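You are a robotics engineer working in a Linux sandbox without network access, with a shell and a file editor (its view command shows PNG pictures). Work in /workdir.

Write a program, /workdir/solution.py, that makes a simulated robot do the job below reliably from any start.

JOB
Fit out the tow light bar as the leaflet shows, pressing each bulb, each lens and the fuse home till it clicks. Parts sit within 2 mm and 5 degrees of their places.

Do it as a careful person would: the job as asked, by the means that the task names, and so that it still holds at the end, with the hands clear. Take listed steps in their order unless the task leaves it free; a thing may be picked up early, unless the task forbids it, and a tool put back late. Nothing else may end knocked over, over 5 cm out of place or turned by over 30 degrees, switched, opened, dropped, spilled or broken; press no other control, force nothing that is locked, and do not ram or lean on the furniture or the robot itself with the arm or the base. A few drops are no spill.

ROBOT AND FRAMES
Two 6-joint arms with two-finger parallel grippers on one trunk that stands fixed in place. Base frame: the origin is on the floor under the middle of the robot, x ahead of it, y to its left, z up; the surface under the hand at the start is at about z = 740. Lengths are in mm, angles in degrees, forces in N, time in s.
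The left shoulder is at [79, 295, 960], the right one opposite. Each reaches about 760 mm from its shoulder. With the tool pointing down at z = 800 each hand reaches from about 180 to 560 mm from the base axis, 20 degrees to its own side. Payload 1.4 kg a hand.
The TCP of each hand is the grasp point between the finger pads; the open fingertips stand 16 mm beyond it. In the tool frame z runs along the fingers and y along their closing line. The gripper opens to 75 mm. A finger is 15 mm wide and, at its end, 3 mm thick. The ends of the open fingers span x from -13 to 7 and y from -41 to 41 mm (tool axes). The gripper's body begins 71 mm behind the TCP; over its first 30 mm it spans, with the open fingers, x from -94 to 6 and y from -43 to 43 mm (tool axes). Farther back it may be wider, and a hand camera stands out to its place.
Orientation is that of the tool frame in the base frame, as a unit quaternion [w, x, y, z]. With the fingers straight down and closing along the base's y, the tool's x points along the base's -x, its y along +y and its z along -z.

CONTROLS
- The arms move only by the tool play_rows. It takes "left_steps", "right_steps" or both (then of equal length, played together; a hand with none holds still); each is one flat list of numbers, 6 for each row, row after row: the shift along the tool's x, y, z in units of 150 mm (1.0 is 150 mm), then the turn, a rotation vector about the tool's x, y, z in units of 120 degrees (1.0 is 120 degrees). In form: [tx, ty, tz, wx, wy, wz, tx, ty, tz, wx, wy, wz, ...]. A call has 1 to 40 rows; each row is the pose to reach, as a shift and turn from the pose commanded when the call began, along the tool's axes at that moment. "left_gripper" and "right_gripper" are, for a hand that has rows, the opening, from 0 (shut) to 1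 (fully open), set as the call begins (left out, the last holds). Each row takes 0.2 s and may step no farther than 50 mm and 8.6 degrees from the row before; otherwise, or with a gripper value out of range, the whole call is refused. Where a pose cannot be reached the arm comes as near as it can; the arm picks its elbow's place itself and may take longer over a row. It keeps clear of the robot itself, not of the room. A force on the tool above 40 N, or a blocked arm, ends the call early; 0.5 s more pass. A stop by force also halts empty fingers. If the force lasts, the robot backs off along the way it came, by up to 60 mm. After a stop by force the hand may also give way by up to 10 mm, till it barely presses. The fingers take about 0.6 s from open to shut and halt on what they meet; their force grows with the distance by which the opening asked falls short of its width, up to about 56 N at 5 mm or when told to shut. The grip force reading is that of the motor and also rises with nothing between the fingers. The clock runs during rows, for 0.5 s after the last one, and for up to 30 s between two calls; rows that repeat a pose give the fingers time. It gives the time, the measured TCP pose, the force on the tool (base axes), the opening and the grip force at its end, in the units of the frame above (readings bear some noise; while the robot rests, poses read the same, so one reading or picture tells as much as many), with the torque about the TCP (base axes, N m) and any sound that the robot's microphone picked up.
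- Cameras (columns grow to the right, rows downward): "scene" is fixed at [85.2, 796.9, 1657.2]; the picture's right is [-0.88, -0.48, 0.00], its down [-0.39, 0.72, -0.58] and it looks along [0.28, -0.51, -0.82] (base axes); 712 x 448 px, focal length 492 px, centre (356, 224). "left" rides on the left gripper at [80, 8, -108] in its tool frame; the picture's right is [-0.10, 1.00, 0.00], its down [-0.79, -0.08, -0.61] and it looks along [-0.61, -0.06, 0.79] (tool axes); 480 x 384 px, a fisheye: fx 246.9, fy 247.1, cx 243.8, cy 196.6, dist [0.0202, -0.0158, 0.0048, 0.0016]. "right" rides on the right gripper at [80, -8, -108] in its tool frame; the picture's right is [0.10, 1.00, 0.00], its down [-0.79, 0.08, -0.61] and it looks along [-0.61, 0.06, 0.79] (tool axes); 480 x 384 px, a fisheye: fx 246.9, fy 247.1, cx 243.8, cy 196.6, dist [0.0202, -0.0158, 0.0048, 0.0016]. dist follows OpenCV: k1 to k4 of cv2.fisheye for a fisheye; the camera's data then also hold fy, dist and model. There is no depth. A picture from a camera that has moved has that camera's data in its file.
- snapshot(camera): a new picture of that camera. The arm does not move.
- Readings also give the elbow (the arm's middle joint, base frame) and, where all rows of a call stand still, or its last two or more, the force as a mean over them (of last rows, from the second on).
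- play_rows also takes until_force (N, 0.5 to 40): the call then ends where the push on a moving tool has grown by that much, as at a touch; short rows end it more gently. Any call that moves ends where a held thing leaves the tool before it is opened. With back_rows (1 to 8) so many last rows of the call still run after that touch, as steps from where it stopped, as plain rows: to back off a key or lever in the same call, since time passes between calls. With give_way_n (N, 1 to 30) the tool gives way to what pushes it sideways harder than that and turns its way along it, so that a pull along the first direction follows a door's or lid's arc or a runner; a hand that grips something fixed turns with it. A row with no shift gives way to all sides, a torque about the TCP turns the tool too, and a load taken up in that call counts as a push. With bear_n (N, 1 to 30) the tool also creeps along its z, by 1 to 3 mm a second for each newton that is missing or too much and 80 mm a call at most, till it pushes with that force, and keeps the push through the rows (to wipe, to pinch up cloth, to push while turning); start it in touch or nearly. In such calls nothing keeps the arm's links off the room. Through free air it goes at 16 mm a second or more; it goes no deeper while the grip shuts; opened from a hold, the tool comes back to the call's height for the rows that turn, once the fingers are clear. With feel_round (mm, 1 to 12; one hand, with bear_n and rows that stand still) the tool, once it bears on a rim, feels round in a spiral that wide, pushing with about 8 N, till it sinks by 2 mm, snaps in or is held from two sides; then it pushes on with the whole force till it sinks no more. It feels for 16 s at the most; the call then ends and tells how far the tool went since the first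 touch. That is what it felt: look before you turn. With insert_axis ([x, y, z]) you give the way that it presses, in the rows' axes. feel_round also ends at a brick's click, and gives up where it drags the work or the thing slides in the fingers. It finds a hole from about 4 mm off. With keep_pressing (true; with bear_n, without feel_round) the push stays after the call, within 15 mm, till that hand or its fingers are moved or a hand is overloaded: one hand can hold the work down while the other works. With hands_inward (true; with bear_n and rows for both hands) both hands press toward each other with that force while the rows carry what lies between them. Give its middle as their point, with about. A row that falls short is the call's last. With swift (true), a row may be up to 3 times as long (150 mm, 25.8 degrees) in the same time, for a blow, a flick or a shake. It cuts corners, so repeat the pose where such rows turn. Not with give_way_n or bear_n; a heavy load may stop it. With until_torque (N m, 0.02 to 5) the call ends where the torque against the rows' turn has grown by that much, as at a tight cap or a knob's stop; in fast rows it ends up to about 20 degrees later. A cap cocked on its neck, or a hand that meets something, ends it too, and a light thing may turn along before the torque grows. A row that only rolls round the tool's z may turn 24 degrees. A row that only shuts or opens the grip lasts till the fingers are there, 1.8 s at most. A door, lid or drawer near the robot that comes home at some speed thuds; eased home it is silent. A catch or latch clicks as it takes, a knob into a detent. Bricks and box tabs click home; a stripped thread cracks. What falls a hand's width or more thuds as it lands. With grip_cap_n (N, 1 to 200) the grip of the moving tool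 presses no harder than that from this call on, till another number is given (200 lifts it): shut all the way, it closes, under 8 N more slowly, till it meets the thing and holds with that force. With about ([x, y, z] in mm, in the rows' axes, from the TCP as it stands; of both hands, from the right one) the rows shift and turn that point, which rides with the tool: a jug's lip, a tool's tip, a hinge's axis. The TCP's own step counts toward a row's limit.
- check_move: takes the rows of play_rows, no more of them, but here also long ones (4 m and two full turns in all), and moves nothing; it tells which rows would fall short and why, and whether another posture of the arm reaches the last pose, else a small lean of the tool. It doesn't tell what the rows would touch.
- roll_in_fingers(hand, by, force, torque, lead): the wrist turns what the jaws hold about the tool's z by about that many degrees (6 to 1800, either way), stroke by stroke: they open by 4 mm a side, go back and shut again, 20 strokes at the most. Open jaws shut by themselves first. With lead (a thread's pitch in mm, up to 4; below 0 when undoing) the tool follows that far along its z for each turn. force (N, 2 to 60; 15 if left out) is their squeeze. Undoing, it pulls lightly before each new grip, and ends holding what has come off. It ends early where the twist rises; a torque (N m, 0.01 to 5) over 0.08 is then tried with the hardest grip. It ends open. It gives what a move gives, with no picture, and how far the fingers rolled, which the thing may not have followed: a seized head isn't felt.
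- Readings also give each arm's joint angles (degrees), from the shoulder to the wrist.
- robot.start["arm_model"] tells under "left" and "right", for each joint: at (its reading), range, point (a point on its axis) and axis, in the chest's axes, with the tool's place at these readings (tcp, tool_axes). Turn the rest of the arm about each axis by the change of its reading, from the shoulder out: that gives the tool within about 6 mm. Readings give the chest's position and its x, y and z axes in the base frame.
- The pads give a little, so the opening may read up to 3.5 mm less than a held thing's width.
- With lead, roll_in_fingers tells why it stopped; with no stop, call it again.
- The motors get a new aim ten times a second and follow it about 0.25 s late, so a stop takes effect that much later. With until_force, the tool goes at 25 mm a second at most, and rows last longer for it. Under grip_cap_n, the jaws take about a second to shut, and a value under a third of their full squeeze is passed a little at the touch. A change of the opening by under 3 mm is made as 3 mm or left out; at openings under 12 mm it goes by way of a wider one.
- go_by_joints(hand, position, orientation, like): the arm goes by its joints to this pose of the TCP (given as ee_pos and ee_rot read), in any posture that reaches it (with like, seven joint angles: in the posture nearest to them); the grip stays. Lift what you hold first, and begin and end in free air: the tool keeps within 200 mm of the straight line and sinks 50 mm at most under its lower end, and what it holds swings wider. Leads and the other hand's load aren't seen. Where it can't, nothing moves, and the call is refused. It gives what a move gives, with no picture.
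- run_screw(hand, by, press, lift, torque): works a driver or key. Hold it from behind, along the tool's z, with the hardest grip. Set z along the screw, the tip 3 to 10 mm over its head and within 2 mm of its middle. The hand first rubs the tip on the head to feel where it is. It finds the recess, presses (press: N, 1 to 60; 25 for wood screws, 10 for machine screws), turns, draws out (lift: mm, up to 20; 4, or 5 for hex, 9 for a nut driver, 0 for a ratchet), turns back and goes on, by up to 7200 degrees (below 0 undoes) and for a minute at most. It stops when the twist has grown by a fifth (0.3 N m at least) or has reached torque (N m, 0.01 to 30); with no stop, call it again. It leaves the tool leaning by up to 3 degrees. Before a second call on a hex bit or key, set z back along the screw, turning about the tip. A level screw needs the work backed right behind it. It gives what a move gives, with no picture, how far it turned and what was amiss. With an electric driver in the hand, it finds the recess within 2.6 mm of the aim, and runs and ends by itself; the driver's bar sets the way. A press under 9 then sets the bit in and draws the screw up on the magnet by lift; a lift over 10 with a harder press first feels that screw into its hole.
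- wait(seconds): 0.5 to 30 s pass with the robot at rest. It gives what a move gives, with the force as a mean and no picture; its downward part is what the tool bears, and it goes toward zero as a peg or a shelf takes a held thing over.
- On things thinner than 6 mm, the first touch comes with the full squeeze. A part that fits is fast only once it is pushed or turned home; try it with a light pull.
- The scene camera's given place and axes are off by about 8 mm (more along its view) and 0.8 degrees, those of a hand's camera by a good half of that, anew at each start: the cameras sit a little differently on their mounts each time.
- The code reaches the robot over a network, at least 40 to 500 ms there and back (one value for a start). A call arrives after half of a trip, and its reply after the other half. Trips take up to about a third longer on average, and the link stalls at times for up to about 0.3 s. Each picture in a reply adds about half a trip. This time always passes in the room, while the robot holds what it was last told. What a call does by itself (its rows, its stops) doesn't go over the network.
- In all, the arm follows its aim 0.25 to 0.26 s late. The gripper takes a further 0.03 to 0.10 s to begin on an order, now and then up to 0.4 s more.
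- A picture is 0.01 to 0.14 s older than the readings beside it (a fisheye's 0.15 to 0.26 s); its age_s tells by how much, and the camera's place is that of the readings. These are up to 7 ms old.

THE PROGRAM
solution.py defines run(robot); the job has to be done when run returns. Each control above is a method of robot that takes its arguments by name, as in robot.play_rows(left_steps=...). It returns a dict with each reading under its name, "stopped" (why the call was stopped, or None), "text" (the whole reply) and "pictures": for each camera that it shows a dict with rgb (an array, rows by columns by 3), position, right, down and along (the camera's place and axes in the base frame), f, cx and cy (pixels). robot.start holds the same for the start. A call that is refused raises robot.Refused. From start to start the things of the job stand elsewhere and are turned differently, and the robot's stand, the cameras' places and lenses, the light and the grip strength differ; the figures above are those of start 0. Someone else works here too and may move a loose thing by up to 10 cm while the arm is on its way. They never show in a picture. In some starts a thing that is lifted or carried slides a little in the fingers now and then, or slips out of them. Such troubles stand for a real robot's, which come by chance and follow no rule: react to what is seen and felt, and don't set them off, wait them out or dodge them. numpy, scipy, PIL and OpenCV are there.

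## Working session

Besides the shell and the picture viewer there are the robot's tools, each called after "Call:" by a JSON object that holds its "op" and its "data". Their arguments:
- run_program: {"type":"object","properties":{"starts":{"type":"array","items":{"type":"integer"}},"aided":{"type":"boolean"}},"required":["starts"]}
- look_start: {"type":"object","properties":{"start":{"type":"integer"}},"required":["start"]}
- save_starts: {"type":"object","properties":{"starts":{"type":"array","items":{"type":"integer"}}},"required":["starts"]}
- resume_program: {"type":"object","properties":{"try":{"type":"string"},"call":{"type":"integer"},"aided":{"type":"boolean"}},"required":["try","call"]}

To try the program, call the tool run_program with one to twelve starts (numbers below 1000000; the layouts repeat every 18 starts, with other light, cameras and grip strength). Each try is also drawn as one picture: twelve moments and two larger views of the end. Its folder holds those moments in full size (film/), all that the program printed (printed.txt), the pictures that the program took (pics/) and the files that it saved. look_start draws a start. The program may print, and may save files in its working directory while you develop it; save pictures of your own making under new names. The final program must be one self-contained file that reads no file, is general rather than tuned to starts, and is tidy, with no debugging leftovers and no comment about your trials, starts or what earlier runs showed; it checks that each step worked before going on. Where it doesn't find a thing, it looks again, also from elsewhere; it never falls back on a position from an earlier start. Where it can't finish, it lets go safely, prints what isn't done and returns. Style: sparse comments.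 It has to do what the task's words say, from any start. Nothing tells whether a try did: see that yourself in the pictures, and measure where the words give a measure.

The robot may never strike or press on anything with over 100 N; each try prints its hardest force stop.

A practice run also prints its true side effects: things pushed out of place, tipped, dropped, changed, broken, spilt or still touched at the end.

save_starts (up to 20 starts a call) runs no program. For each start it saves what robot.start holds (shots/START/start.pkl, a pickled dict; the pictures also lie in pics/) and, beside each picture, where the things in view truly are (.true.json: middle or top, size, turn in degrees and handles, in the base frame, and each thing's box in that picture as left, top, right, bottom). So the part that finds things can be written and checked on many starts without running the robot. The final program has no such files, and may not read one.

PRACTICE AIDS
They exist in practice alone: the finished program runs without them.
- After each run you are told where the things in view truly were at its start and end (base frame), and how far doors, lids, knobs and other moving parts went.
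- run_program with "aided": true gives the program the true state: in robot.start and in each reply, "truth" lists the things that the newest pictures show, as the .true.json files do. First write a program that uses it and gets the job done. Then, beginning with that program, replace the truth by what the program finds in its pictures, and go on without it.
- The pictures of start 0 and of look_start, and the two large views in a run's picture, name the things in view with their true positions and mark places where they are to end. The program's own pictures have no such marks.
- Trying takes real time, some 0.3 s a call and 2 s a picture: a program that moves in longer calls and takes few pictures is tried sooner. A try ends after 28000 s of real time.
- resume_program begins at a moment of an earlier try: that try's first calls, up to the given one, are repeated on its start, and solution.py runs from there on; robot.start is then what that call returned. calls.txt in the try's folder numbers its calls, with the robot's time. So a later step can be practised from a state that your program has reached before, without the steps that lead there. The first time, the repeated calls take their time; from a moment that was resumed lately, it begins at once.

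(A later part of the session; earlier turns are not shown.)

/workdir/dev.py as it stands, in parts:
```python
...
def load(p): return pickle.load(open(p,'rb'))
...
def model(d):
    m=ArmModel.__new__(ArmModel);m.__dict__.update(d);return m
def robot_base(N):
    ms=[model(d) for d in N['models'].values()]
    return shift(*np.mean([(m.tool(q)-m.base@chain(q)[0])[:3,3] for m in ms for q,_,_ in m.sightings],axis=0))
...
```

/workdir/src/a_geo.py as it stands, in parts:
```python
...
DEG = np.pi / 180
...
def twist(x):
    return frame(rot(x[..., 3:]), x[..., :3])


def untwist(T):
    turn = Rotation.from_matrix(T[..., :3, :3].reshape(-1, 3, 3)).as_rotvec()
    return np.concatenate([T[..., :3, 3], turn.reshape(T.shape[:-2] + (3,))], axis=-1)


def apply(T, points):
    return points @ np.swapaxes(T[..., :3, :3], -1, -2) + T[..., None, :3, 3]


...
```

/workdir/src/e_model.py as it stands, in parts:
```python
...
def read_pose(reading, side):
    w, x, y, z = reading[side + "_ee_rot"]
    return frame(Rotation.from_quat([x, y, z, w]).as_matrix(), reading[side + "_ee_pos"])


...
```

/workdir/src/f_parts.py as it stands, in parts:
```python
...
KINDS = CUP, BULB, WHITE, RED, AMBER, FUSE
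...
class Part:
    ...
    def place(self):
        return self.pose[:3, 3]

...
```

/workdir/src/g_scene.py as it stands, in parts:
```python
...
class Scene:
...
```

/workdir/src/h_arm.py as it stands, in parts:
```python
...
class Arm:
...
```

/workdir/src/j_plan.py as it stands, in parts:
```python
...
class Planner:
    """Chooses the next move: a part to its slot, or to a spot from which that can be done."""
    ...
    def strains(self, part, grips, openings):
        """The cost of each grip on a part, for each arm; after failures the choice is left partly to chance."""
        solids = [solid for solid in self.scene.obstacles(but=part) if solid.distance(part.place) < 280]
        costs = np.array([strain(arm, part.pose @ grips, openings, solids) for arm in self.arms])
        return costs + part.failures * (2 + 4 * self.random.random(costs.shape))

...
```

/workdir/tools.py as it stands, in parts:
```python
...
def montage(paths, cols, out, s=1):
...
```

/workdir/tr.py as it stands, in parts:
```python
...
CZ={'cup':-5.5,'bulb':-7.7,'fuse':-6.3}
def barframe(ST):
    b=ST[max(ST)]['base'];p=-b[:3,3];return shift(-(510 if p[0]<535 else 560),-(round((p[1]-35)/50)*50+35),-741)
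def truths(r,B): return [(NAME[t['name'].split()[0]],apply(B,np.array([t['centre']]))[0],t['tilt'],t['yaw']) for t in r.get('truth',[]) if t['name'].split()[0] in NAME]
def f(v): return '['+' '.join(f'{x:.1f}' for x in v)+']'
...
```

View /workdir/v/a.png

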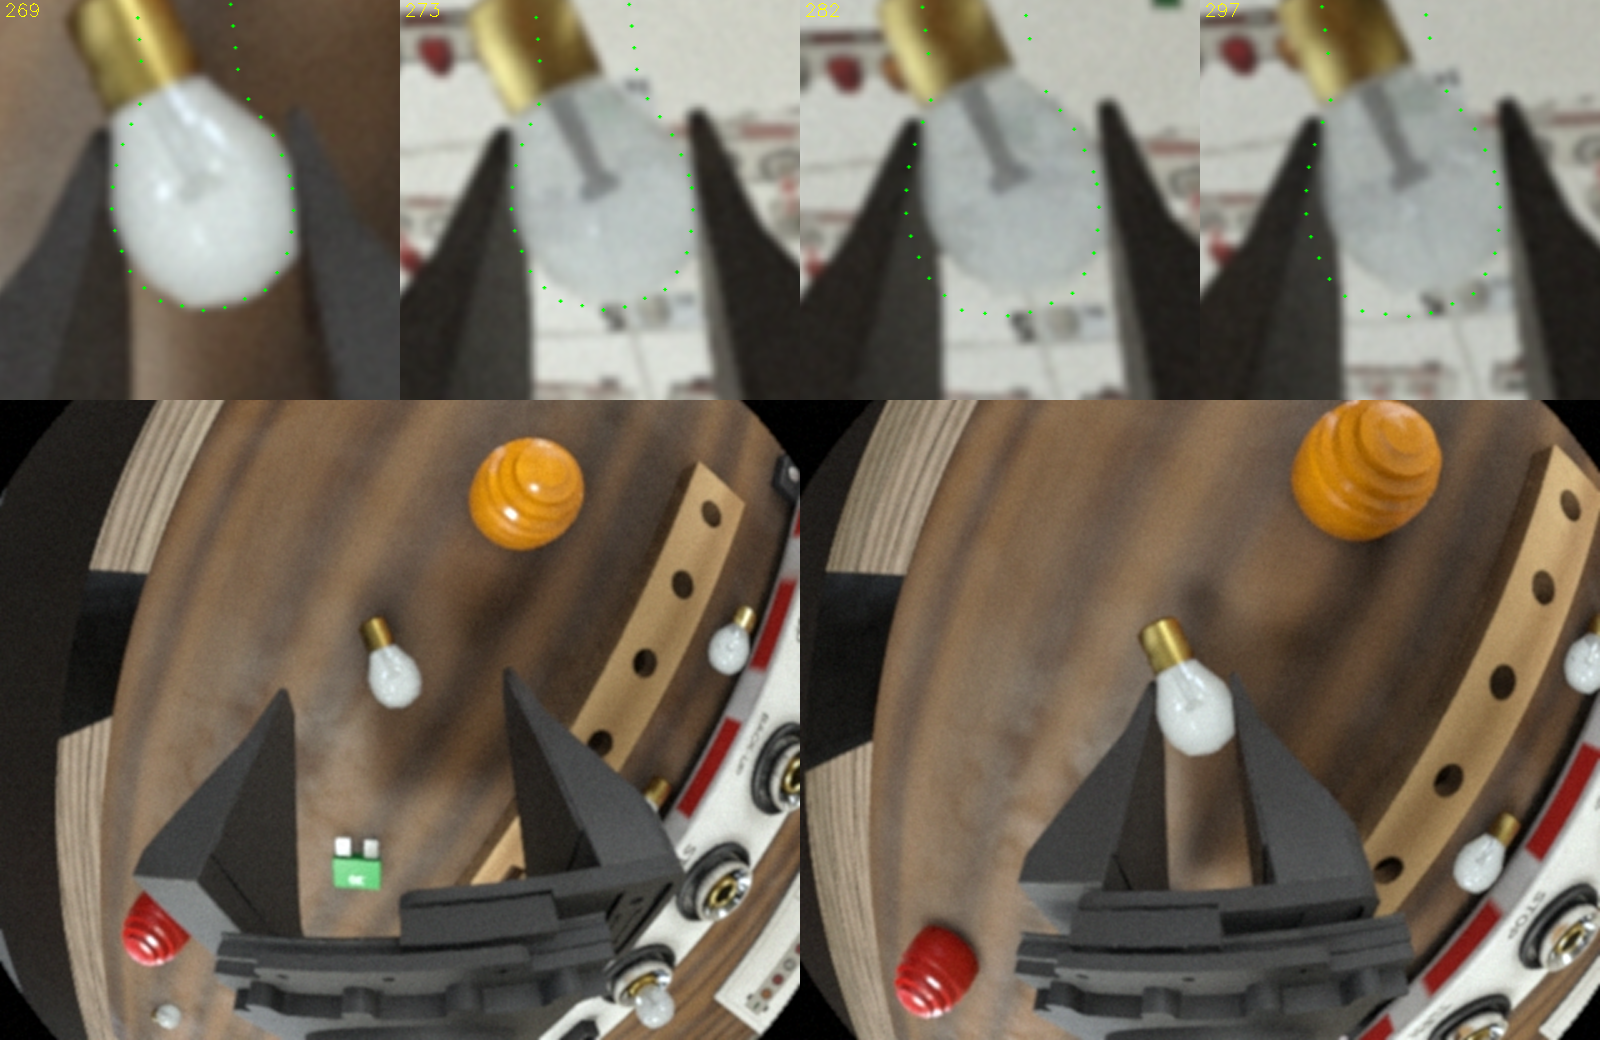

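```bash
cd /workdir && cat > an22.py <<'E'
from tr import *
import json,glob
# all jumps of loose things between calls (mover) or falls
for run in sorted(glob.glob(f'runs/{sys.argv[1]}_*')):
    S,L=load(f'{run}/calls.pkl');ST=load(f'{run}/states.pkl');B=barframe(ST)
    last={}
    for k,(n,kw,r) in enumerate([('s',{},S)]+L):
        if 'truth' not in r or n=='snapshot': continue
        names=[t['name'] for t in r['truth']]
        for t in r['truth']:
            if 'centre' not in t: continue
            p=apply(B,np.array([t['centre']]))[0];nm=t['name']
            if names.count(nm)>1: continue
            if nm in last:
                p0,k0=last[nm]
                held=any(ST.get(j,{}).get(s,{}).get('load') for j in range(max(k0-1,0),k+1) for s in('left','right'))
                if norm(p-p0)>20 and p[2]<35 and p0[2]<35 and not held: print(run[9:],k0,k,nm,f(p0),'->',f(p))
            last[nm]=(p,k)
E
python - <<'E'
from dev import *
S,L=load('runs/018_start2/calls.pkl')
for t in S['truth']: print({k:v for k,v in t.items() if k in('name','centre','tilt','yaw')})
E
python an22.py 018 | head -30
```

```text
{'name': 'reflector cup', 'centre': [302.0, 140.0, 748.0], 'yaw': 113.0, 'tilt': 0}
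{'name': 'reflector cup', 'centre': [323.0, 393.0, 748.0], 'yaw': 40.0, 'tilt': 0}
{'name': 'reflector cup', 'centre': [285.0, -217.0, 748.0], 'yaw': -139.0, 'tilt': 0}
{'name': 'reflector cup', 'centre': [632.0, 475.0, 748.0], 'yaw': -122.0, 'tilt': 0}
{'name': 'reflector cup', 'centre': [380.0, -300.0, 748.0], 'yaw': 81.0, 'tilt': 0}
{'name': 'push-in bulb', 'centre': [400.0, 16.0, 751.0], 'yaw': -119.0, 'tilt': 79}
{'name': 'amber beehive lens', 'centre': [482.0, -462.0, 768.0], 'yaw': -180.0, 'tilt': 0}
{'name': 'push-in bulb', 'centre': [343.0, 6.0, 751.0], 'yaw': 122.0, 'tilt': 79}
{'name': 'red beehive lens', 'centre': [606.0, 338.0, 768.0], 'yaw': -179.0, 'tilt': 0}
{'name': 'push-in bulb', 'centre': [299.0, -128.0, 751.0], 'yaw': -115.0, 'tilt': 79}
{'name': 'white beehive lens', 'centre': [385.0, -211.0, 768.0], 'yaw': -81.0, 'tilt': 0}
{'name': 'push-in bulb', 'centre': [289.0, -365.0, 751.0], 'yaw': -135.0, 'tilt': 79}
{'name': 'red beehive lens', 'centre': [636.0, -304.0, 768.0], 'yaw': -59.0, 'tilt': 0}
{'name': 'push-in bulb', 'centre': [567.0, -5.0, 751.0], 'yaw': -26.0, 'tilt': 79}
{'name': 'amber beehive lens', 'centre': [274.0, 217.0, 768.0], 'yaw': -7.0, 'tilt': 0}
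{'name': 'green fuse', 'centre': [594.0, -128.0, 744.0], 'yaw': 129.0, 'tilt': 90}
start3 441 442 white beehive lens [80.0 -520.0 27.0] -> [163.0 -479.0 27.0]
```

```bash
cd /workdir && ls shots | tr '\n' ' '; cat t16.py; python - <<'E'
import json,glob
t=json.load(open(sorted(glob.glob('shots/2/pics/*scene*.true.json'))[0]))
print(type(t)); 
for x in (t if isinstance(t,list) else t['things'] if 'things' in t else t.items()):
    if not any(w in str(x) for w in('reflector','push-in','beehive')): print(str(x)[:260])
E
```

```text
0 1 10 11 12 13 14 15 16 17 18 2 3 36 4 5 6 7 8 9 from dev import *
M=load('maps.pkl');K={k.name:k for k in KINDS}
def setup(r):
    N=load(f'runs/{r}/notes.pkl');rack,leaf,base,parts=M[r];arms=[]
    for side in('left','right'):
        a=Arm.__new__(Arm);a.side=side;a.load=None;a.model=model(N['models'][side]);arms.append(a)
    sc=Scene(base);sc.rack,sc.leaflet=rack,leaf;sc.loose=[Part(K[n],P,b) for n,P,b in parts]
    return arms,sc
if __name__=='__main__':
  for r in M:
    if sys.argv[1:] and r.split('start')[1] not in sys.argv[1:]: continue
    arms,sc=setup(r);pl=Planner(arms,sc,np.random.default_rng(0));out=[];t=time.time()
    for slots in leaflet_steps():
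        for n in range(14):
            if not slots: break
            m=pl.next_move(slots)
            if not np.isfinite(m.cost): out.append(f'STUCK {slots[0].kind.name} {[p.place.round() for p in sc.loose if p.kind is slots[0].kind]}');break
            lean=np.arccos(-(m.part.pose@m.grip)[2,2])/DEG
            out.append(f"{m.part.kind.name[0]}{m.arm.side[0].upper()}{'' if m.slot else '>'}{m.cost:.0f}/{lean:.0f}"+(f'@{m.part.place[:2].round()}' if m.cost>22 else ''))
            m.part.pose=m.goal
            if m.slot: slots.remove(m.slot);sc.loose.remove(m.part);sc.fitted.append(m.part)
    print(r,round(time.time()-t),' '.join(out))
<class 'dict'>
{'name': 'green fuse', 'centre': [594.0, -128.0, 744.0], 'size': [29.0, 9.0, 34.0], 'yaw': 129.0, 'tilt': 90, 'foot_top_z': [740.0, 749.0], 'box': [441, 254, 457, 267]}
```

```bash
cd /workdir && python - <<'E'
import json,glob,numpy as np
for s in range(18):
    T={}
    for fn in glob.glob(f'shots/{s}/pics/*.true.json'):
        t=json.load(open(fn))
        if s==0 and not T: print({k:(v if k!='things' else '') for k,v in t.items()})
        for x in t['things']: T[(x['name'],tuple(x.get('centre',x.get('top'))))]=x
    P=[(n.split()[0][:4],c[0],c[1],x['yaw']) for (n,c),x in T.items()]
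    print(s,len(P),' '.join(f'{n}({x:.0f},{y:.0f})' for n,x,y,w in P if x<250 or x>490 or abs(y)>480))
E
```

```text
{'time_s': 0.0, 'things': ''}
0 16 refl(544,541) refl(641,-21) refl(731,508) refl(675,-232) push(497,237) ambe(506,-215) push(491,407) red(314,627) whit(608,-320) red(234,-112) push(494,116)
1 16 refl(231,609) refl(440,565) refl(462,664) push(523,586) ambe(629,-106) push(567,256) whit(508,-137) ambe(589,564) gree(554,-18)
2 16 refl(632,475) red(606,338) red(636,-304) push(567,-5) gree(594,-128)
3 16 refl(583,368) refl(581,-160) refl(589,199) refl(610,-367) push(592,315) red(200,203) whit(590,-535) red(574,32)
4 16 refl(590,261) refl(226,335) refl(559,-602) refl(505,261) refl(618,-343)
5 16 refl(626,257) push(563,-134) red(576,-431) gree(586,-201)
6 16 refl(602,434) refl(563,-367) refl(626,-280) red(523,259) red(657,-456) push(629,-1) ambe(614,246)
7 16 refl(588,252) ambe(243,-346) red(578,40) red(606,-413)
8 16 refl(612,418) refl(687,-168) refl(624,570) refl(532,-360) push(622,106) push(640,309) push(519,-225) ambe(371,522)
9 16 refl(336,501) refl(503,-269) refl(623,543) refl(685,-355) push(492,44) red(612,395) push(602,-242)
10 16 refl(663,480) refl(517,601) refl(286,483) refl(685,-177) ambe(589,-313) push(243,102) ambe(526,404)
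11 16 refl(509,115) refl(380,-562) refl(479,-624) push(587,-175) red(704,-466) ambe(512,200)
12 16 refl(491,408) refl(177,-196) refl(585,445) ambe(704,-403) push(208,94) red(514,-299) ambe(610,186)
13 16 refl(680,345) refl(560,-473) push(559,292) ambe(454,-501) red(590,422) whit(677,-220) gree(553,-372)
14 16 refl(657,323) ambe(495,-411) red(572,265) whit(515,-530) push(492,55) gree(635,-89)
15 16 refl(234,72) refl(663,189) refl(574,-243) ambe(256,-533) push(574,12) whit(660,-453) red(396,-509)
16 16 refl(242,43) refl(566,-625) refl(649,-111) refl(579,-714) ambe(225,-562) push(576,-308) red(584,88) whit(339,-625) push(480,-584) red(414,-508) push(341,-493) ambe(206,-120) gree(576,-142)
17 16 refl(554,72) refl(505,-525) refl(424,-553) ambe(534,-636) red(494,267) push(622,-355) push(493,-109) gree(623,-288)
```

```bash
cd /workdir && cat dev.py rp.py fake.py | head -120; grep -n "MOVE\|TROUBLE" runs/018_start3/log.txt | sed -n '14,24p' | cut -c1-130
```

```text
import glob,pickle,time,sys
from tools import *
for f in sorted(glob.glob('/workdir/src/[a-y]_*.py')): exec(compile(open(f).read(),f,'exec'))
np.set_printoptions(linewidth=220,suppress=True,precision=2)
def load(p): return pickle.load(open(p,'rb'))
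def canvas(v,s=2): 
    return cv2.resize(v.rgb[...,::-1].clip(0,255).astype(np.uint8),None,fx=s,fy=s,interpolation=cv2.INTER_CUBIC)
def dots(im,u,c,s=2,r=1):
    for p in u:
        if np.all(np.abs(p)<2000): cv2.circle(im,(int((p[0]+.5)*s*16-8),int((p[1]+.5)*s*16-8)),int(r*16),c,-1,cv2.LINE_AA,4)
def ortho(v,o,eu,ev,us,vs,res=.25,step=10,T=np.eye(4)):
    U,Vv=np.meshgrid(np.arange(us[0],us[1],res),np.arange(vs[0],vs[1],res))
    P=np.array(o,float)+U[...,None]*np.array(eu)+Vv[...,None]*np.array(ev)
    im=(255*(v.colours(v.pixels(P,T)).clip(0,255)/255)**.7).astype(np.uint8)[...,::-1].copy();ov=im.copy()
    for u in range(-500,500,step):
        x=int(round((u-us[0])/res));y=int(round((u-vs[0])/res))
        if 0<=x<im.shape[1]: cv2.line(ov,(x,0),(x,im.shape[0]),(0,255,255),1);cv2.putText(im,str(u),(x+2,12),0,.35,(255,255,0))
        if 0<=y<im.shape[0]: cv2.line(ov,(0,y),(im.shape[1],y),(0,255,255),1);cv2.putText(im,str(u),(2,y-2),0,.35,(255,255,0))
    return cv2.addWeighted(im,.8,ov,.2,0)
def survey(run):
    N=load(f'runs/{run}/notes.pkl');V=[]
    for side,q,pic,tool,mount in N['views']:
        v=View(pic,tool@mount);cover_hand(v,tool,75);v.side=side;v.picture=pic;V.append(v)
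    return N,V
def mosaic(V,z=0,res=1.,xs=(-520,420),ys=(-700,700)):
    X,Y=np.meshgrid(np.arange(xs[1],xs[0],-res),np.arange(ys[1],ys[0],-res),indexing='ij');P=np.stack([X,Y,0*X+z],-1)
    best=np.zeros(X.shape);im=np.zeros(X.shape+(3,))
    for v in V:
        u=v.pixels(P);d=v.pose[:3,3]-P;w=v.is_free(u)*d[...,2]**2/norm(d,axis=-1)**3
        m=w>best;im[m]=v.colours(u)[m];best=np.maximum(best,w)
    im=im.clip(0,255).astype(np.uint8)[...,::-1].copy()
    for x in range(-500,500,100):
        r=int((xs[1]-x)/res);cv2.line(im,(0,r),(12,r),(0,255,255));cv2.putText(im,str(x),(14,r+4),0,.4,(0,255,255))
    for y in range(-700,700,100):
        c=int((ys[1]-y)/res);cv2.line(im,(c,0),(c,12),(0,255,255));cv2.putText(im,str(y),(c-12,24),0,.4,(0,255,255))
    return im
def true_parts(run,N):
    S=load(f'runs/{run}/calls.pkl')[0];out=[]
    for t in S['truth']:
        k={'reflector':'cup','push-in':'bulb','amber':'amber lens','red':'red lens','white':'white lens','green':'fuse'}.get(t['name'].split()[0])
        if k: out.append((k,apply(N['base'],np.array([t['centre']]))[0],t['yaw'],t['tilt']))
    return out
RUNS=sorted([p.split('/')[-2] for p in glob.glob('/workdir/runs/01[4-6]_*/notes.pkl')],key=lambda r:int(r.split('start')[1]))
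def model(d):
    m=ArmModel.__new__(ArmModel);m.__dict__.update(d);return m
def robot_base(N):
    ms=[model(d) for d in N['models'].values()]
    return shift(*np.mean([(m.tool(q)-m.base@chain(q)[0])[:3,3] for m in ms for q,_,_ in m.sightings],axis=0))
COL={'cup':(255,255,0),'bulb':(255,0,255),'white lens':(255,0,0),'red lens':(0,255,0),'amber lens':(0,0,255),'fuse':(0,255,255)}
"""python rp.py RUN: replays a run with its own solution.py and records state at each call -> runs/RUN/states.pkl"""
import sys,pickle,time,copy,numpy as np,os
from fake import Replay
run=sys.argv[1];src=open(f'runs/{run}/solution.py').read()
src=src[:src.index('\nimport pickle, traceback')]
G={'__name__':'sol'};import types;mod=types.ModuleType('sol');sys.modules['sol']=mod;G=mod.__dict__
exec(compile(src,'sol','exec'),G)
R=Replay(f'runs/{run}/calls.pkl');job=G['Job'](R);ST={};T0=[time.process_time()]
class Hook:
    start=R.start;Refused=R.Refused
    def __getattr__(s,name):
        def call(**kw):
            ST[R.k]=dict(cpu=time.process_time()-T0[0],loose=[(p.kind.name,p.pose.copy()) for p in job.scene.loose],
              **{a.side:dict(pose=a.pose,aim=a.aim.copy(),q=a.q,fix=a.fix.copy(),mount=a.model.mount(),base=a.model.base,values=a.model.values.copy(),guess=a.model.guess.copy(),load=a.load and (a.load.kind.name,a.load.pose.copy())) for a in job.arms})
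            T0[0]=time.process_time()
            return getattr(R,name)(**kw)
        return call
for a in job.arms: a.robot=Hook()
try: job.work()
except (SystemExit,G['Trouble']) as e: print(e)
pickle.dump(ST,open(f'runs/{run}/states.pkl','wb'));print('cpu',sum(s['cpu'] for s in ST.values()))
"""Offline smoke test with a kinematic fake robot that shows the start pictures."""
import pickle,numpy as np
class Replay:
    class Refused(Exception): pass
        s.start,s.log=pickle.load(open(path,'rb'));s.k=0
    def __getattr__(s,name):
        def call(**kw):
            if s.k>=len(s.log): raise SystemExit('end of log')
            n,k,r=s.log[s.k];s.k+=1
            if n!=name: raise SystemExit(f'diverged at {s.k}: {n} vs {name}')
            if 'refused' in r: raise s.Refused(r['refused'])
            return r
        return call
235:443 TROUBLE the white lens is no longer there
239:451 MOVE white lens [161.1 -478.6 16.9] right 6.16 white lens 3 40.00
288:533 TROUBLE right arm: stopped in row 6 (right hand): the arm was blocked (hand on something outside); the commanded pose is n
289:536 TROUBLE in recovery: right arm: held back
290:539 TROUBLE in recovery: right arm: held back
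294:550 MOVE white lens [-193.5 321.6 17.6] left 4.93 white lens 3 24.00
322:599 MOVE red lens [-310.7 217.5 16.7] left 11.95 [-195.0 320.0 16.0] 36.00
329:621 MOVE red lens [-196.2 320.8 15.7] left 3.38 red lens 4 12.00
367:695 TROUBLE no red lens to be had
386:736 TROUBLE no red lens to be had
402:774 TROUBLE right arm: right hand out of reach, approached as far as the arm can: row 1 (row 1: the arm can't take that pose f
```

```bash
cd /workdir && cat > world.py <<'E'
"""Rebuilds arms and scene from a run's states.pkl"""
from dev import *
K={k.name:k for k in KINDS}
def rebuild(run,call=None):
    S,L=load(f'runs/{run}/calls.pkl');ST=load(f'runs/{run}/states.pkl')
    if call is None: call=min(k for k in ST if ST[k]['loose'])
    st=ST[call];arms=[]
    class R: start=S
    for side in('left','right'):
        a=Arm(R,side);a.model.values=st[side]['values'];a.model.guess=st[side]['guess']
        a.model.given_mount=inv(twist(a.model.values[18:]))@st[side]['mount'];arms.append(a)
    sc=Scene(st['base']);sc.rack,sc.leaflet=st['rack'],st['leaflet'];sc.loose=[Part(K[n],P.copy(),3) for n,P in st['loose']]
    return arms,sc
E
python - <<'E'
from world import *
arms,sc=rebuild('018_start3',690)
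print([(p.kind.name,p.place.round()) for p in sc.loose]);print(sc.robot_base[:3,3],sc.rack[:3,3],sc.leaflet[:3,3])
pl=Planner(arms,sc,np.random.default_rng(0))
for p in sc.loose:
    g,o,c=pl.rough[p.kind];t=pl.strains(p,g,o);print(p.kind.name,p.place.round(),t.min(axis=1),np.isfinite(t).sum(axis=1))
E
```

```text
[('amber lens', array([-77., 261.,  16.])), ('amber lens', array([ -95., -299.,   17.])), ('fuse', array([-152., -225.,    4.])), ('red lens', array([65., 47., 16.])), ('cup', array([ 60., -74.,  14.]))]
[-509.13   13.2  -743.57] [-117.  -22.    0.] [137.   0.   0.]
amber lens [-77. 261.  16.] [0.01 0.09] [286  12]
amber lens [ -95. -299.   17.] [inf  0.] [  0 307]
fuse [-152. -225.    4.] [0.87 0.24] [ 27 290]
red lens [65. 47. 16.] [0.22 3.69] [5 2]
cup [ 60. -74.  14.] [ inf 0.62] [0 6]
```

```bash
cd /workdir && cat > an23.py <<'E'
from tr import *
import glob
# in-hand drift of the true part relative to the estimated tool while carried
for run in sorted(glob.glob(f'runs/{sys.argv[1]}_*')):
    S,L=load(f'{run}/calls.pkl');ST=load(f'{run}/states.pkl');B=barframe(ST)
    prev=None;n_c=0
    for k,(n,kw,r) in enumerate(L):
        if n!='play_rows' or 'text' not in r or k+1 not in ST: continue
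        side='left' if 'left_steps' in kw else 'right';s=ST[k+1][side];ld=s['load']
        if 'left the tool' in (r['stopped'] or ''): print(run[9:],k+1,'LEFT',f(s['pose'][:3,3]))
        if not ld or not ST[k][side]['load']:
            if not any(ST[k+1][x]['load'] for x in('left','right')): prev=None
            continue
        c=(s['pose']@ld[1]@[0,0,CZ.get(ld[0],12.5),1])[:3]
        T=[t for t in truths(r,B) if t[0]==ld[0]]
        if not T or abs(r[side+'_ft_force'][2])>2: prev=None;continue
        t=min(T,key=lambda t:norm(t[1]-c));inh=(inv(s['pose'])@np.r_[t[1],1])[:3]
        esttilt=np.arccos(np.clip((s['pose']@ld[1])[2,2],-1,1))/DEG
        if prev is not None and (norm(inh-prev[0])>4.5 or abs((t[2]-esttilt)-prev[1])>5 or abs(r[side+'_grip_width']-prev[2])>0.6): print(run[9:],k+1,ld[0],'z %.0f'%c[2],'moved',f(inh-prev[0]),'tilt %.0f->%.0f'%(prev[1],t[2]-esttilt),'w',prev[2],r[side+'_grip_width'])
        prev=(inh,t[2]-esttilt,r[side+'_grip_width'])
E
python an23.py 018 | head -60
```

```text
start0 180 cup z 114 moved [0.8 -2.1 -0.6] tilt -3->3 w 40.9 40.9
start0 271 bulb z 137 moved [-0.6 -1.2 -1.5] tilt 0->20 w 24.2 24.2
start0 431 bulb z 82 moved [0.7 0.5 1.7] tilt 15->-5 w 24.2 24.2
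start0 1022 fuse z 78 moved [1.0 2.4 -1.2] tilt 3->-4 w 28.3 28.3
start1 358 LEFT [0.7 253.8 43.9]
start1 440 white lens z 141 moved [-5.2 -0.7 1.9] tilt 0->-0 w 50.4 50.4
start1 485 red lens z 140 moved [-1.6 1.2 4.1] tilt 0->1 w 50.1 49.9
start1 517 red lens z 135 moved [3.3 -0.3 -1.1] tilt -0->5 w 49.9 49.9
start1 583 amber lens z 228 moved [0.4 0.1 4.5] tilt -1->-0 w 49.7 49.7
start1 658 fuse z 75 moved [0.3 -1.5 -0.6] tilt 6->-1 w 28.3 28.3
start1 662 fuse z 69 moved [3.3 -0.4 3.1] tilt -6->-9 w 28.3 28.3
start1 725 fuse z 76 moved [-0.1 -2.0 -0.9] tilt 4->-1 w 28.3 28.3
start11 158 cup z 117 moved [-9.9 -0.5 -7.1] tilt -1->1 w 42.0 42.0
start11 159 cup z 83 moved [10.1 -1.3 5.3] tilt 1->-0 w 42.0 42.0
start11 184 cup z 120 moved [0.1 1.2 -0.8] tilt -3->3 w 41.8 41.8
start11 414 bulb z 63 moved [4.8 -1.1 -1.6] tilt -2->-1 w 23.8 23.8
start11 562 red lens z 108 moved [18.3 0.8 18.3] tilt -4->1 w 50.2 50.2
start11 563 red lens z 108 moved [-8.1 -1.2 -7.7] tilt 1->-1 w 50.2 50.2
start12 147 cup z 110 moved [-26.1 2.3 -19.9] tilt -1->2 w 42.2 42.2
start12 148 cup z 87 moved [30.9 -2.0 21.4] tilt 2->0 w 42.2 42.2
start12 150 cup z 69 moved [-4.5 -0.2 -1.1] tilt 0->2 w 42.2 42.2
start12 228 cup z 75 moved [-0.7 1.0 0.7] tilt -0->7 w 41.6 41.3
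start12 282 bulb z 82 moved [-0.8 0.9 0.0] tilt 1->-5 w 24.0 24.0
start12 283 bulb z 138 moved [-0.3 -0.2 -1.1] tilt -5->4 w 24.0 24.0
start12 367 bulb z 139 moved [4.6 -2.4 -1.3] tilt 2->2 w 24.0 24.0
start12 397 bulb z 97 moved [-5.4 2.9 2.8] tilt -3->-5 w 24.0 24.0
start12 445 bulb z 41 moved [-29.0 0.2 -8.0] tilt -6->-12 w 24.0 24.0
start12 448 LEFT [-18.0 147.7 115.3]
start12 449 bulb z 197 moved [144.3 319.7 18.2] tilt -14->-32 w 0.0 0.0
start13 426 cup z 83 moved [32.0 0.5 35.8] tilt -1->-2 w 49.6 49.6
start13 427 cup z 131 moved [-23.5 -58.7 82.3] tilt -2->-4 w 49.6 49.6
start13 428 cup z 87 moved [-34.4 -5.0 -28.3] tilt -4->-1 w 49.6 49.6
start13 430 cup z 72 moved [-8.5 -0.5 -13.0] tilt -1->-0 w 49.6 49.6
start13 455 cup z 58 moved [17.2 5.7 5.2] tilt -4->-2 w 49.6 49.6
start13 456 cup z 72 moved [16.7 7.2 2.1] tilt -2->-4 w 49.6 49.6
start13 457 cup z 83 moved [6.3 0.3 9.3] tilt -4->-4 w 49.6 49.6
start13 459 cup z 83 moved [47.5 -247.4 -7.8] tilt -4->-4 w 49.6 49.6
start13 461 cup z 21 moved [-55.7 -13.1 -50.6] tilt -4->-1 w 49.6 49.6
start13 462 cup z 9 moved [-10.4 -1.4 -8.8] tilt -1->-0 w 49.6 49.6
start14 395 bulb z 79 moved [-0.2 -1.2 0.2] tilt 1->-6 w 24.0 24.0
start15 260 bulb z 65 moved [5.6 -1.9 -0.3] tilt -2->-0 w 24.0 24.0
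start15 808 fuse z 84 moved [-0.2 -0.3 -0.3] tilt 3->-4 w 28.4 28.4
start15 855 fuse z 85 moved [-0.4 0.4 -0.4] tilt 3->-5 w 28.4 28.4
start15 908 fuse z 84 moved [0.4 -0.4 0.5] tilt 3->-5 w 28.4 28.4
start15 1090 fuse z 81 moved [0.3 -0.4 -0.1] tilt 1->-5 w 28.4 28.4
start16 164 cup z 116 moved [0.1 -1.8 0.2] tilt -3->2 w 41.8 41.8
start16 511 bulb z 85 moved [-1.7 3.7 2.9] tilt 4->-6 w 23.8 23.8
start16 623 bulb z 148 moved [3.7 -1.9 -1.9] tilt -0->1 w 24.1 24.1
start16 635 bulb z 63 moved [-11.5 -0.2 4.3] tilt -0->64 w 24.1 24.1
start16 646 bulb z 70 moved [-0.6 0.7 -1.2] tilt 104->98 w 23.8 23.8
start16 647 bulb z 54 moved [0.3 0.4 0.4] tilt 98->91 w 23.8 23.8
start16 650 bulb z 76 moved [-2.6 1.9 1.0] tilt 90->-40 w 23.8 23.8
start16 660 bulb z 29 moved [0.7 -0.3 -1.5] tilt -38->-30 w 23.8 23.8
start16 759 bulb z 101 moved [26.0 3.3 0.3] tilt 4->7 w 23.8 23.8
start16 761 bulb z 80 moved [-30.2 -2.4 2.8] tilt 7->4 w 23.8 23.8
start2 253 bulb z 133 moved [0.0 -0.5 0.1] tilt -3->3 w 24.0 24.0
start2 618 bulb z 61 moved [4.5 0.1 -1.0] tilt -1->-0 w 24.0 24.0
start3 308 bulb z 66 moved [5.0 0.0 -0.3] tilt -1->-1 w 23.8 23.8
```

```bash
cd /workdir && python tr.py 018_start12 143 151 2>&1 | cut -c1-150;  python tr.py 018_start16 620 637 2>&1 | cut -c1-150; python tr.py 018_start16 750 762 2>&1 | cut -c1-150
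```

```text
143 r [-225.0 -194.3 8.8] [-0.5 -0.0] true  [-224 -194 7] 0 F [-0.4 -0.6 1.2] w 42.2   width 42.20
144 r [-226.8 -195.6 35.5] [-0.8 0.5] true  [-225 -195 34] 1 F [0.5 0.6 0.2] w 42.2   
145 snapshot held 0.54 [-0.1 -0.0 0.1] [-0.1 0.4 -0.1]
146 r [-223.8 -194.1 79.7] [-0.8 0.5] true  [-222 -193 78] 0 F [1.4 0.3 0.1] w 42.2   
147 r [-3.7 -0.6 110.4] [-1.0 1.9] true  [19 8 133] 4 F [1.7 0.2 1.2] w 42.2   
148 r [0.1 0.2 87.2] [0.8 -1.4] true  [-2 0 83] 2 F [1.0 0.2 -0.9] w 42.2   
149 snapshot bar 222 0.53 [4.5 0.4 1.8] | held 0.58 [-0.1 -0.3 2.0] [0.6 0.7 -0.3]
150 r [1.7 1.2 69.1] [0.1 -0.4] true  [3 2 69] 2 F [-2.4 -1.0 0.4] w 42.2   
151 r [0.7 0.6 66.7] [-0.0 -0.4] true  [2 1 67] 2 F [0.1 -0.1 -0.4] w 42.2   

620 l [-240.6 346.0 37.9]  true  [-239 346 36] 80 F [0.2 0.5 0.3] w 24.1   
621 snapshot held 0.75 [-1.4 -0.2 -0.6] [0.2 1.0 -0.3]
622 l [-237.3 341.1 84.9]  true  [-236 342 83] 80 F [0.7 -0.2 1.3] w 24.1   
623 l [-19.5 17.8 148.4] [1.8 3.5] true  [-21 19 146] 5 F [-0.2 -0.4 0.3] w 24.1   
624 l [-4.8 6.4 92.4] [0.2 0.2] true  [-7 7 91] 1 F [-0.8 0.6 -0.3] w 24.1   
625 snapshot bar 119 0.48 [1.7 0.5 0.2] | held 0.60 [0.8 0.2 -0.3] [-0.2 0.4 0.4]
626 l [-1.9 1.7 79.9] [0.3 -0.0] true  [-2 2 79] 1 F [-0.9 0.2 0.4] w 24.1   
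627 l [0.7 -1.2 82.0] [-0.1 -0.3] true  [1 -1 81] 0 F [0.7 1.6 -0.3] w 24.1   
628 l [0.8 0.1 80.2] [-0.5 0.0] true  [0 0 80] 0 F [0.0 1.3 0.0] w 24.1   
629 l [0.4 -0.4 80.4] [0.0 -0.1] true  [1 0 80] 0 F [-0.1 0.8 0.2] w 24.1   
630 l [-0.2 0.4 77.7] [-0.0 -0.1] true  [0 1 78] 0 F [0.0 0.8 0.2] w 24.1   
631 l [0.3 -0.9 76.1] [-0.2 -0.5] true  [1 0 76] 0 F [-0.1 0.2 2.1] w 24.1   
632 l [-0.4 -0.2 71.7] [-0.1 0.1] true  [0 0 72] 0 F [-0.6 0.5 0.1] w 24.1   
633 l [-0.3 -0.0 68.4] [-0.1 0.1] true  [0 0 69] 1 F [-0.2 0.1 0.0] w 24.1   
634 l [-0.1 -0.1 66.1] [-0.1 -0.1] true  [0 0 66] 0 F [0.1 -1.0 0.6] w 24.1   
635 l [-25.4 195.4 62.6] [2.1 5.1] true  [-18 188 69] 69 F [1.5 -1.1 2.0] w 24.1   
636 l [-26.1 196.1 60.8] [2.1 4.6] true  [-18 188 69] 70 F [0.8 -1.1 5.1] w 24.1   
637 l [-38.4 207.5 40.8] [3.7 8.8] true  [-30 199 56] 114 F [0.8 -0.1 7.1] w 23.8   

750 l [-3.8 5.0 103.1] [1.5 4.1] true  [-4 7 102] 6 F [-1.1 0.8 -0.3] w 23.8   
751 l [0.3 2.5 85.7] [0.1 0.6] true  [-1 3 85] 3 F [-2.3 1.4 -0.1] w 23.8   
752 snapshot bar 100 0.43 [-0.5 0.9 -0.8] | held 0.57 [0.1 0.0 -1.1] [0.0 -1.0 -0.1]
753 l [0.1 -2.9 96.3] [-1.0 -1.0] true  [1 -1 95] 2 F [-0.7 0.9 -0.8] w 23.8   
754 l [-1.6 -0.5 78.1] [-0.5 1.2] true  [-2 1 78] 4 F [-0.9 0.9 1.0] w 23.8   TROUBLE left arm: held back
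755 l [0.1 -2.8 76.4] [-1.0 1.4] true  [0 -2 78] 5 F [-2.7 4.0 2.9] w 23.8   
756 l [-5.3 4.4 83.5] [1.1 4.8] true  [-6 7 82] 8 F [-0.6 0.4 -0.4] w 23.8   
757 l [-4.5 3.2 78.4] [0.8 5.3] true  [-6 5 78] 9 F [0.6 0.5 2.1] w 23.8   TROUBLE in recovery: left arm: held back
758 l [-1.7 -0.2 77.4] [0.1 5.1] true  [-4 2 78] 9 F [0.5 0.5 1.9] w 23.8   
759 l [-3.3 1.2 101.2] [0.7 6.3] true  [-14 15 80] 13 F [-0.4 0.9 0.6] w 23.8   
760 snapshot held 0.56 [-0.3 0.1 0.4] [0.1 0.2 -0.2]
761 l [-242.2 347.0 79.6]  true  [-240 345 79] 85 F [-0.2 -0.7 -0.5] w 23.8   
762 snapshot bar 0 0.00 [0.0 0.0 0.0]
```

```bash
cd /workdir && cat > an24.py <<'E'
from tr import *
import glob
D=[]
for run in sorted(glob.glob(f'runs/{sys.argv[1]}_*')):
    S,L=load(f'{run}/calls.pkl');ST=load(f'{run}/states.pkl');B=barframe(ST)
    for k,(n,kw,r) in enumerate(L[:-1]):
        if n!='play_rows' or 'text' not in r or k+1 not in ST or L[k+1][0]!='snapshot': continue
        side='left' if 'left_steps' in kw else 'right';s=ST[k+1][side];ld=s['load']
        if not ld: continue
        c=(s['pose']@ld[1]@[0,0,CZ.get(ld[0],12.5),1])[:3]
        T=[[t for t in truths(x,B) if t[0]==ld[0]] for x in (r,L[k+1][2])]
        if not all(T): continue
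        a,b=(min(t,key=lambda t:norm(t[1]-c))[1] for t in T)
        D.append((norm(a-b),run[9:],k+1,len(kw[side+'_steps'])//6,a-c,b-c))
d=np.array([x[0] for x in D]);print(len(d),np.percentile(d,[50,80,90,95,99]))
for x in sorted(D,key=lambda x:-x[0])[:8]: print(x[1:4],f(x[4]),f(x[5]))
S,L=load('runs/018_start12/calls.pkl')
for k in (146,147,148): print(L[k-1][2]['text'][:700]);print(len(L[k-1][1]['right_steps'])//6)
E
python an24.py 018
```

```text
516 [0.  0.  0.  0.  1.4]
('start16', 761, 16) [2.2 -2.0 -0.6] [0.2 -0.0 -1.6]
('start16', 759, 6) [-10.7 13.8 -21.2] [-12.7 15.8 -21.2]
('start11', 535, 14) [-1.2 -1.0 -0.9] [-2.2 -2.0 -1.9]
('start14', 352, 5) [-0.3 -0.7 -1.0] [-0.3 -1.7 0.0]
('start16', 198, 4) [0.4 0.7 -0.5] [1.4 0.7 0.5]
('start2', 568, 10) [5.8 6.7 -3.6] [4.8 5.7 -3.6]
('start0', 352, 7) [7.9 -2.7 -0.5] [7.9 -2.7 0.5]
('start0', 1199, 3) [-0.2 0.0 0.8] [-0.2 0.0 -0.2]
t: 272.0
left_ee_pos: [188.4, 572.4, 966.8]
left_ee_rot: [0.073, -0.537, 0.839, 0.047]
left_ft_force: [0.2, 0.4, 0.0]
left_torque: [-0.01, 0.01, 0.0]
left_grip_width: 54.1
left_grasp_force: 0.0
left_joint angles: [-64.8, 6.7, 0.0, 99.6, 63.7, 90.0, 0.4]
left_elbow: [82.1, 345.8, 1222.1]
right_ee_pos: [284.8, -172.6, 833.3]
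right_ee_rot: [0.035, -0.258, 0.965, 0.027]
right_ft_force: [1.4, 0.3, 0.1]
right_torque: [0.02, -0.01, 0.02]
right_grip_width: 42.2
right_grasp_force: 31.3
right_joint angles: [28.4, 11.8, 0.0, 126.2, 37.2, 87.9, -1.5]
right_elbow: [125.1, -265.0, 1218.1]
right joints allow a turn about the tool's z of: [120.0, -120.0]
chest position: [0.1, -0.1, 959.9]
chest axes: [[1.0,
5
t: 274.4
left_ee_pos: [188.3, 572.4, 966.8]
left_ee_rot: [0.073, -0.537, 0.839, 0.047]
left_ft_force: [-0.4, 0.1, -0.1]
left_mean force: [0.18, 0.23, -0.01]
left_torque: [0.02, 0.0, 0.02]
left_grip_width: 54.1
left_grasp_force: 0.1
left_joint angles: [-64.9, 6.7, 0.0, 99.6, 63.7, 90.0, 0.4]
left_elbow: [82.1, 345.8, 1222.1]
right_ee_pos: [505.3, -145.6, 862.8]
right_ee_rot: [0.028, -0.131, 0.991, 0.018]
right_ft_force: [1.7, 0.2, 1.2]
right_mean force: [1.42, 0.35, -0.19]
right_torque: [-0.02, 0.04, 0.02]
right_grip_width: 42.2
right_grasp_force: 30.4
right_joint angles: [18.3, 60.1, 0.0, 40.6, 75.8, 88.6, 3.3]
right_elbow: [296.0, -222.0, 1092.0]
right joints allow a turn about the tool's z
9
t: 275.8
left_ee_pos: [188.4, 572.4, 966.8]
left_ee_rot: [0.073, -0.537, 0.839, 0.047]
left_ft_force: [-0.4, 0.6, 0.2]
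left_torque: [-0.03, 0.0, 0.01]
left_grip_width: 54.1
left_grasp_force: 0.0
left_joint angles: [-64.8, 6.7, 0.0, 99.6, 63.7, 90.0, 0.4]
left_elbow: [82.1, 345.8, 1222.1]
right_ee_pos: [507.9, -145.3, 837.6]
right_ee_rot: [0.06, -0.13, 0.989, 0.025]
right_ft_force: [1.0, 0.2, -0.9]
right_torque: [-0.02, 0.01, -0.03]
right_grip_width: 42.2
right_grasp_force: 30.8
right_joint angles: [18.2, 55.0, 0.0, 55.5, 62.1, 88.5, 3.3]
right_elbow: [284.0, -225.9, 1111.0]
right joints allow a turn about the tool's z of: [110.0, -120.0]
chest position: [0.1, -0.1, 959.9]
chest axes: [[1.0, 
4
```

```bash
cd /workdir && cat > an25.py <<'E'
from tr import *
for run,ks in (('018_start12',(146,147,148,150)),('018_start11',(157,158,159)),('018_start16',(758,759,761)),('018_start11',(561,562,563))):
    S,L=load(f'runs/{run}/calls.pkl');ST=load(f'runs/{run}/states.pkl');B=barframe(ST)
    for k in ks:
        n,kw,r=L[k-1]
        if n!='play_rows': continue
        side='left' if 'left_steps' in kw else 'right';s=ST[k][side];ld=s['load']
        c=(s['pose']@ld[1]@[0,0,CZ.get(ld[0],12.5),1])[:3]
        t=min([t for t in truths(r,B) if t[0]==ld[0]],key=lambda t:norm(t[1]-c))
        lag=untwist(inv(read_pose(r,side))@s['aim'])
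        print(run[9:],k,'t',r['t'],'rows',len(kw[side+'_steps'])//6,'q',f(s['q']/DEG),'err',f(t[1]-c),'lag %.1f %.1f'%(norm(lag[:3]),norm(lag[3:])/DEG),[l[:60] for l in r['text'].splitlines() if not l.startswith(('left','right','t:','chest'))])
    print()
E
python an25.py
```

```text
12 146 t 272.0 rows 5 q [28.5 78.1 -112.4 -51.1 2.1 -1.4] err [1.8 1.1 -1.7] lag 2.0 0.6 []
12 147 t 274.4 rows 9 q [18.3 30.1 -27.3 -89.4 1.4 3.3] err [22.7 8.6 22.6] lag 6.7 2.2 []
12 148 t 275.8 rows 4 q [18.2 35.0 -41.8 -75.9 1.5 3.3] err [-2.1 -0.2 -4.2] lag 2.6 0.6 []
12 150 t 277.7 rows 5 q [18.0 31.9 -39.3 -75.8 2.2 3.4] err [1.3 0.8 -0.1] lag 1.6 0.2 []

11 157 t 327.9 rows 5 q [-21.9 69.5 -101.9 -40.7 -2.2 5.7] err [0.4 -0.9 -2.8] lag 4.1 0.6 []
11 158 t 330.2 rows 8 q [-33.0 26.7 -19.2 -80.7 1.2 -4.6] err [6.1 -4.8 7.2] lag 1.6 0.2 []
11 159 t 332.0 rows 5 q [-32.8 28.5 -30.3 -70.9 1.3 -4.6] err [-1.2 -2.1 -1.3] lag 2.7 0.4 []

16 758 t 1290.8 rows 2 q [-52.1 12.8 -18.0 -23.7 3.3 -7.0] err [-2.3 2.2 0.6] lag 4.5 0.7 ['stops so far: 3, the hardest at 44 N']
16 759 t 1292.7 rows 6 q [-52.1 11.2 -8.5 -33.0 3.2 -7.0] err [-10.7 13.8 -21.2] lag 13.3 1.0 ['stops so far: 3, the hardest at 44 N']
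16 761 t 1297.2 rows 16 q [-48.9 50.0 -78.6 -76.9 -1.4 9.2] err [2.2 -2.0 -0.6] lag 3.8 2.6 ['stops so far: 3, the hardest at 44 N']

11 561 t 1062.9 rows 9 q [25.8 14.5 -0.0 -100.8 0.9 -4.0] err [11.4 6.1 13.1] lag 20.5 4.3 ['stops so far: 1']
11 562 t 1064.2 rows 4 q [25.8 15.9 -3.3 -97.8 0.9 -4.2] err [-3.1 -1.1 -7.0] lag 0.0 0.0 ['stops so far: 1']
11 563 t 1065.3 rows 2 q [25.8 16.5 -4.7 -99.1 0.9 -4.2] err [3.7 1.5 1.5] lag 8.9 2.1 ['stops so far: 1']
```

```bash
cd /workdir && python - <<'E'
import glob,re
for kind in('cup','bulb','lens','fuse'):
  out=[]
  for r in sorted(glob.glob('runs/018_*')):
    cur=None
    for l in open(r+'/log.txt'):
        w=l.split()
        if len(w)>2 and w[1]=='MOVE': cur=l
        if len(w)>2 and w[1]=='seated' and kind in cur.split('[')[0]:
            v=[float(x) for x in re.findall(r'-?\d+\.\d+',l)];out.append(f'{v[0]:.2f}/{(v[1]**2+v[2]**2)**.5:.1f}/{v[3]:.0f}/{v[4]:.0f}')
  print(kind,' '.join(out))
E
python - <<'E'
from dev import *
ims=[]
for run in('018_start0','018_start2'):
  S,L=load(f'runs/{run}/calls.pkl');ks=[int(l.split()[0]) for l in open(f'runs/{run}/log.txt') if ' seated' in l]
  for k in (ks[1],ks[3],ks[6],ks[12]):
    ims.append(list(L[k-1][2]['pictures'].values())[0]['rgb'][...,::-1].copy())
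montage(ims,4,'v/a.png')
E
```

```text
cup 0.66/1.4/-0/1 0.72/0.8/-0/1 0.66/0.9/0/1 0.61/0.5/1/1 0.60/0.6/0/1 0.59/0.6/-0/0 0.59/0.6/-0/0 0.64/2.4/-1/2 0.59/1.3/0/1 0.69/1.3/-0/2 0.61/0.4/-0/1 0.66/0.3/-1/0 0.73/1.0/-0/1 0.70/0.9/-0/1 0.65/0.6/-0/1 0.71/0.3/0/1 0.71/0.9/-0/1 0.67/0.8/0/1 0.75/0.5/-0/1 0.65/0.8/0/0 0.67/0.3/-1/0 0.71/0.9/-0/1 0.75/0.9/-0/2 0.75/0.6/-1/1 0.69/0.1/-0/1 0.76/0.8/-1/2 0.75/0.6/-0/1 0.71/0.1/-0/1 0.68/0.5/-0/0 0.61/0.8/-1/1 0.63/1.5/0/1 0.64/1.4/-0/1 0.66/1.3/-0/2 0.62/0.3/-0/1 0.67/0.4/-0/0 0.69/0.5/-0/3 0.70/1.0/0/0 0.65/0.2/0/0 0.65/0.1/1/0 0.67/0.9/-0/1 0.69/1.8/-0/0 0.69/1.4/0/1 0.70/1.0/-0/3 0.68/0.6/-1/1 0.68/0.2/-1/0 0.71/0.8/-1/2 0.71/0.3/-0/1 0.78/1.1/-0/1 0.73/0.4/-1/1
bulb 0.58/0.6/1/2 0.41/0.1/0/1 0.50/0.4/0/1 0.48/0.8/1/3 0.44/0.1/0/1 0.48/0.3/0/0 0.51/0.0/0/2 0.44/0.9/0/2 0.42/0.2/0/1 0.45/0.4/0/1 0.48/0.4/1/2 0.62/0.2/0/1 0.55/0.4/1/2 0.45/1.7/-0/2 0.50/1.1/0/2 0.49/0.8/0/2 0.48/0.2/0/0 0.52/0.1/0/1 0.41/0.4/1/1 0.49/0.2/0/0 0.48/0.1/0/1 0.50/0.3/0/1 0.49/0.3/1/1 0.56/0.8/0/1 0.53/0.1/0/1 0.39/0.3/1/1 0.52/0.7/0/1 0.47/0.3/0/1 0.61/0.4/-0/0 0.51/0.3/1/2 0.60/0.3/1/0 0.50/0.2/0/1 0.63/0.7/1/1 0.50/1.2/-3/3 0.62/0.3/1/2 0.51/0.1/1/1 0.65/1.4/2/3
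lens 0.74/0.5/-0/1 0.56/0.2/-0/1 0.61/0.1/-0/0 0.65/0.2/-0/1 0.70/1.2/-1/2 0.72/1.9/0/0 0.66/0.4/-0/0 0.65/0.2/-0/0 0.62/0.7/-0/1 0.62/1.0/-0/1 0.82/0.4/0/1 0.68/0.1/-0/1 0.64/2.2/0/2 0.68/0.2/-0/1 0.61/0.4/-0/1 0.69/0.4/-0/1 0.73/0.5/-0/1 0.76/1.1/-0/2 0.64/0.2/-0/1 0.68/0.3/1/1 0.71/0.4/-0/1 0.77/0.6/0/0 0.78/1.7/-0/2 0.67/0.4/-0/1
fuse 0.44/1.8/-3/14
```

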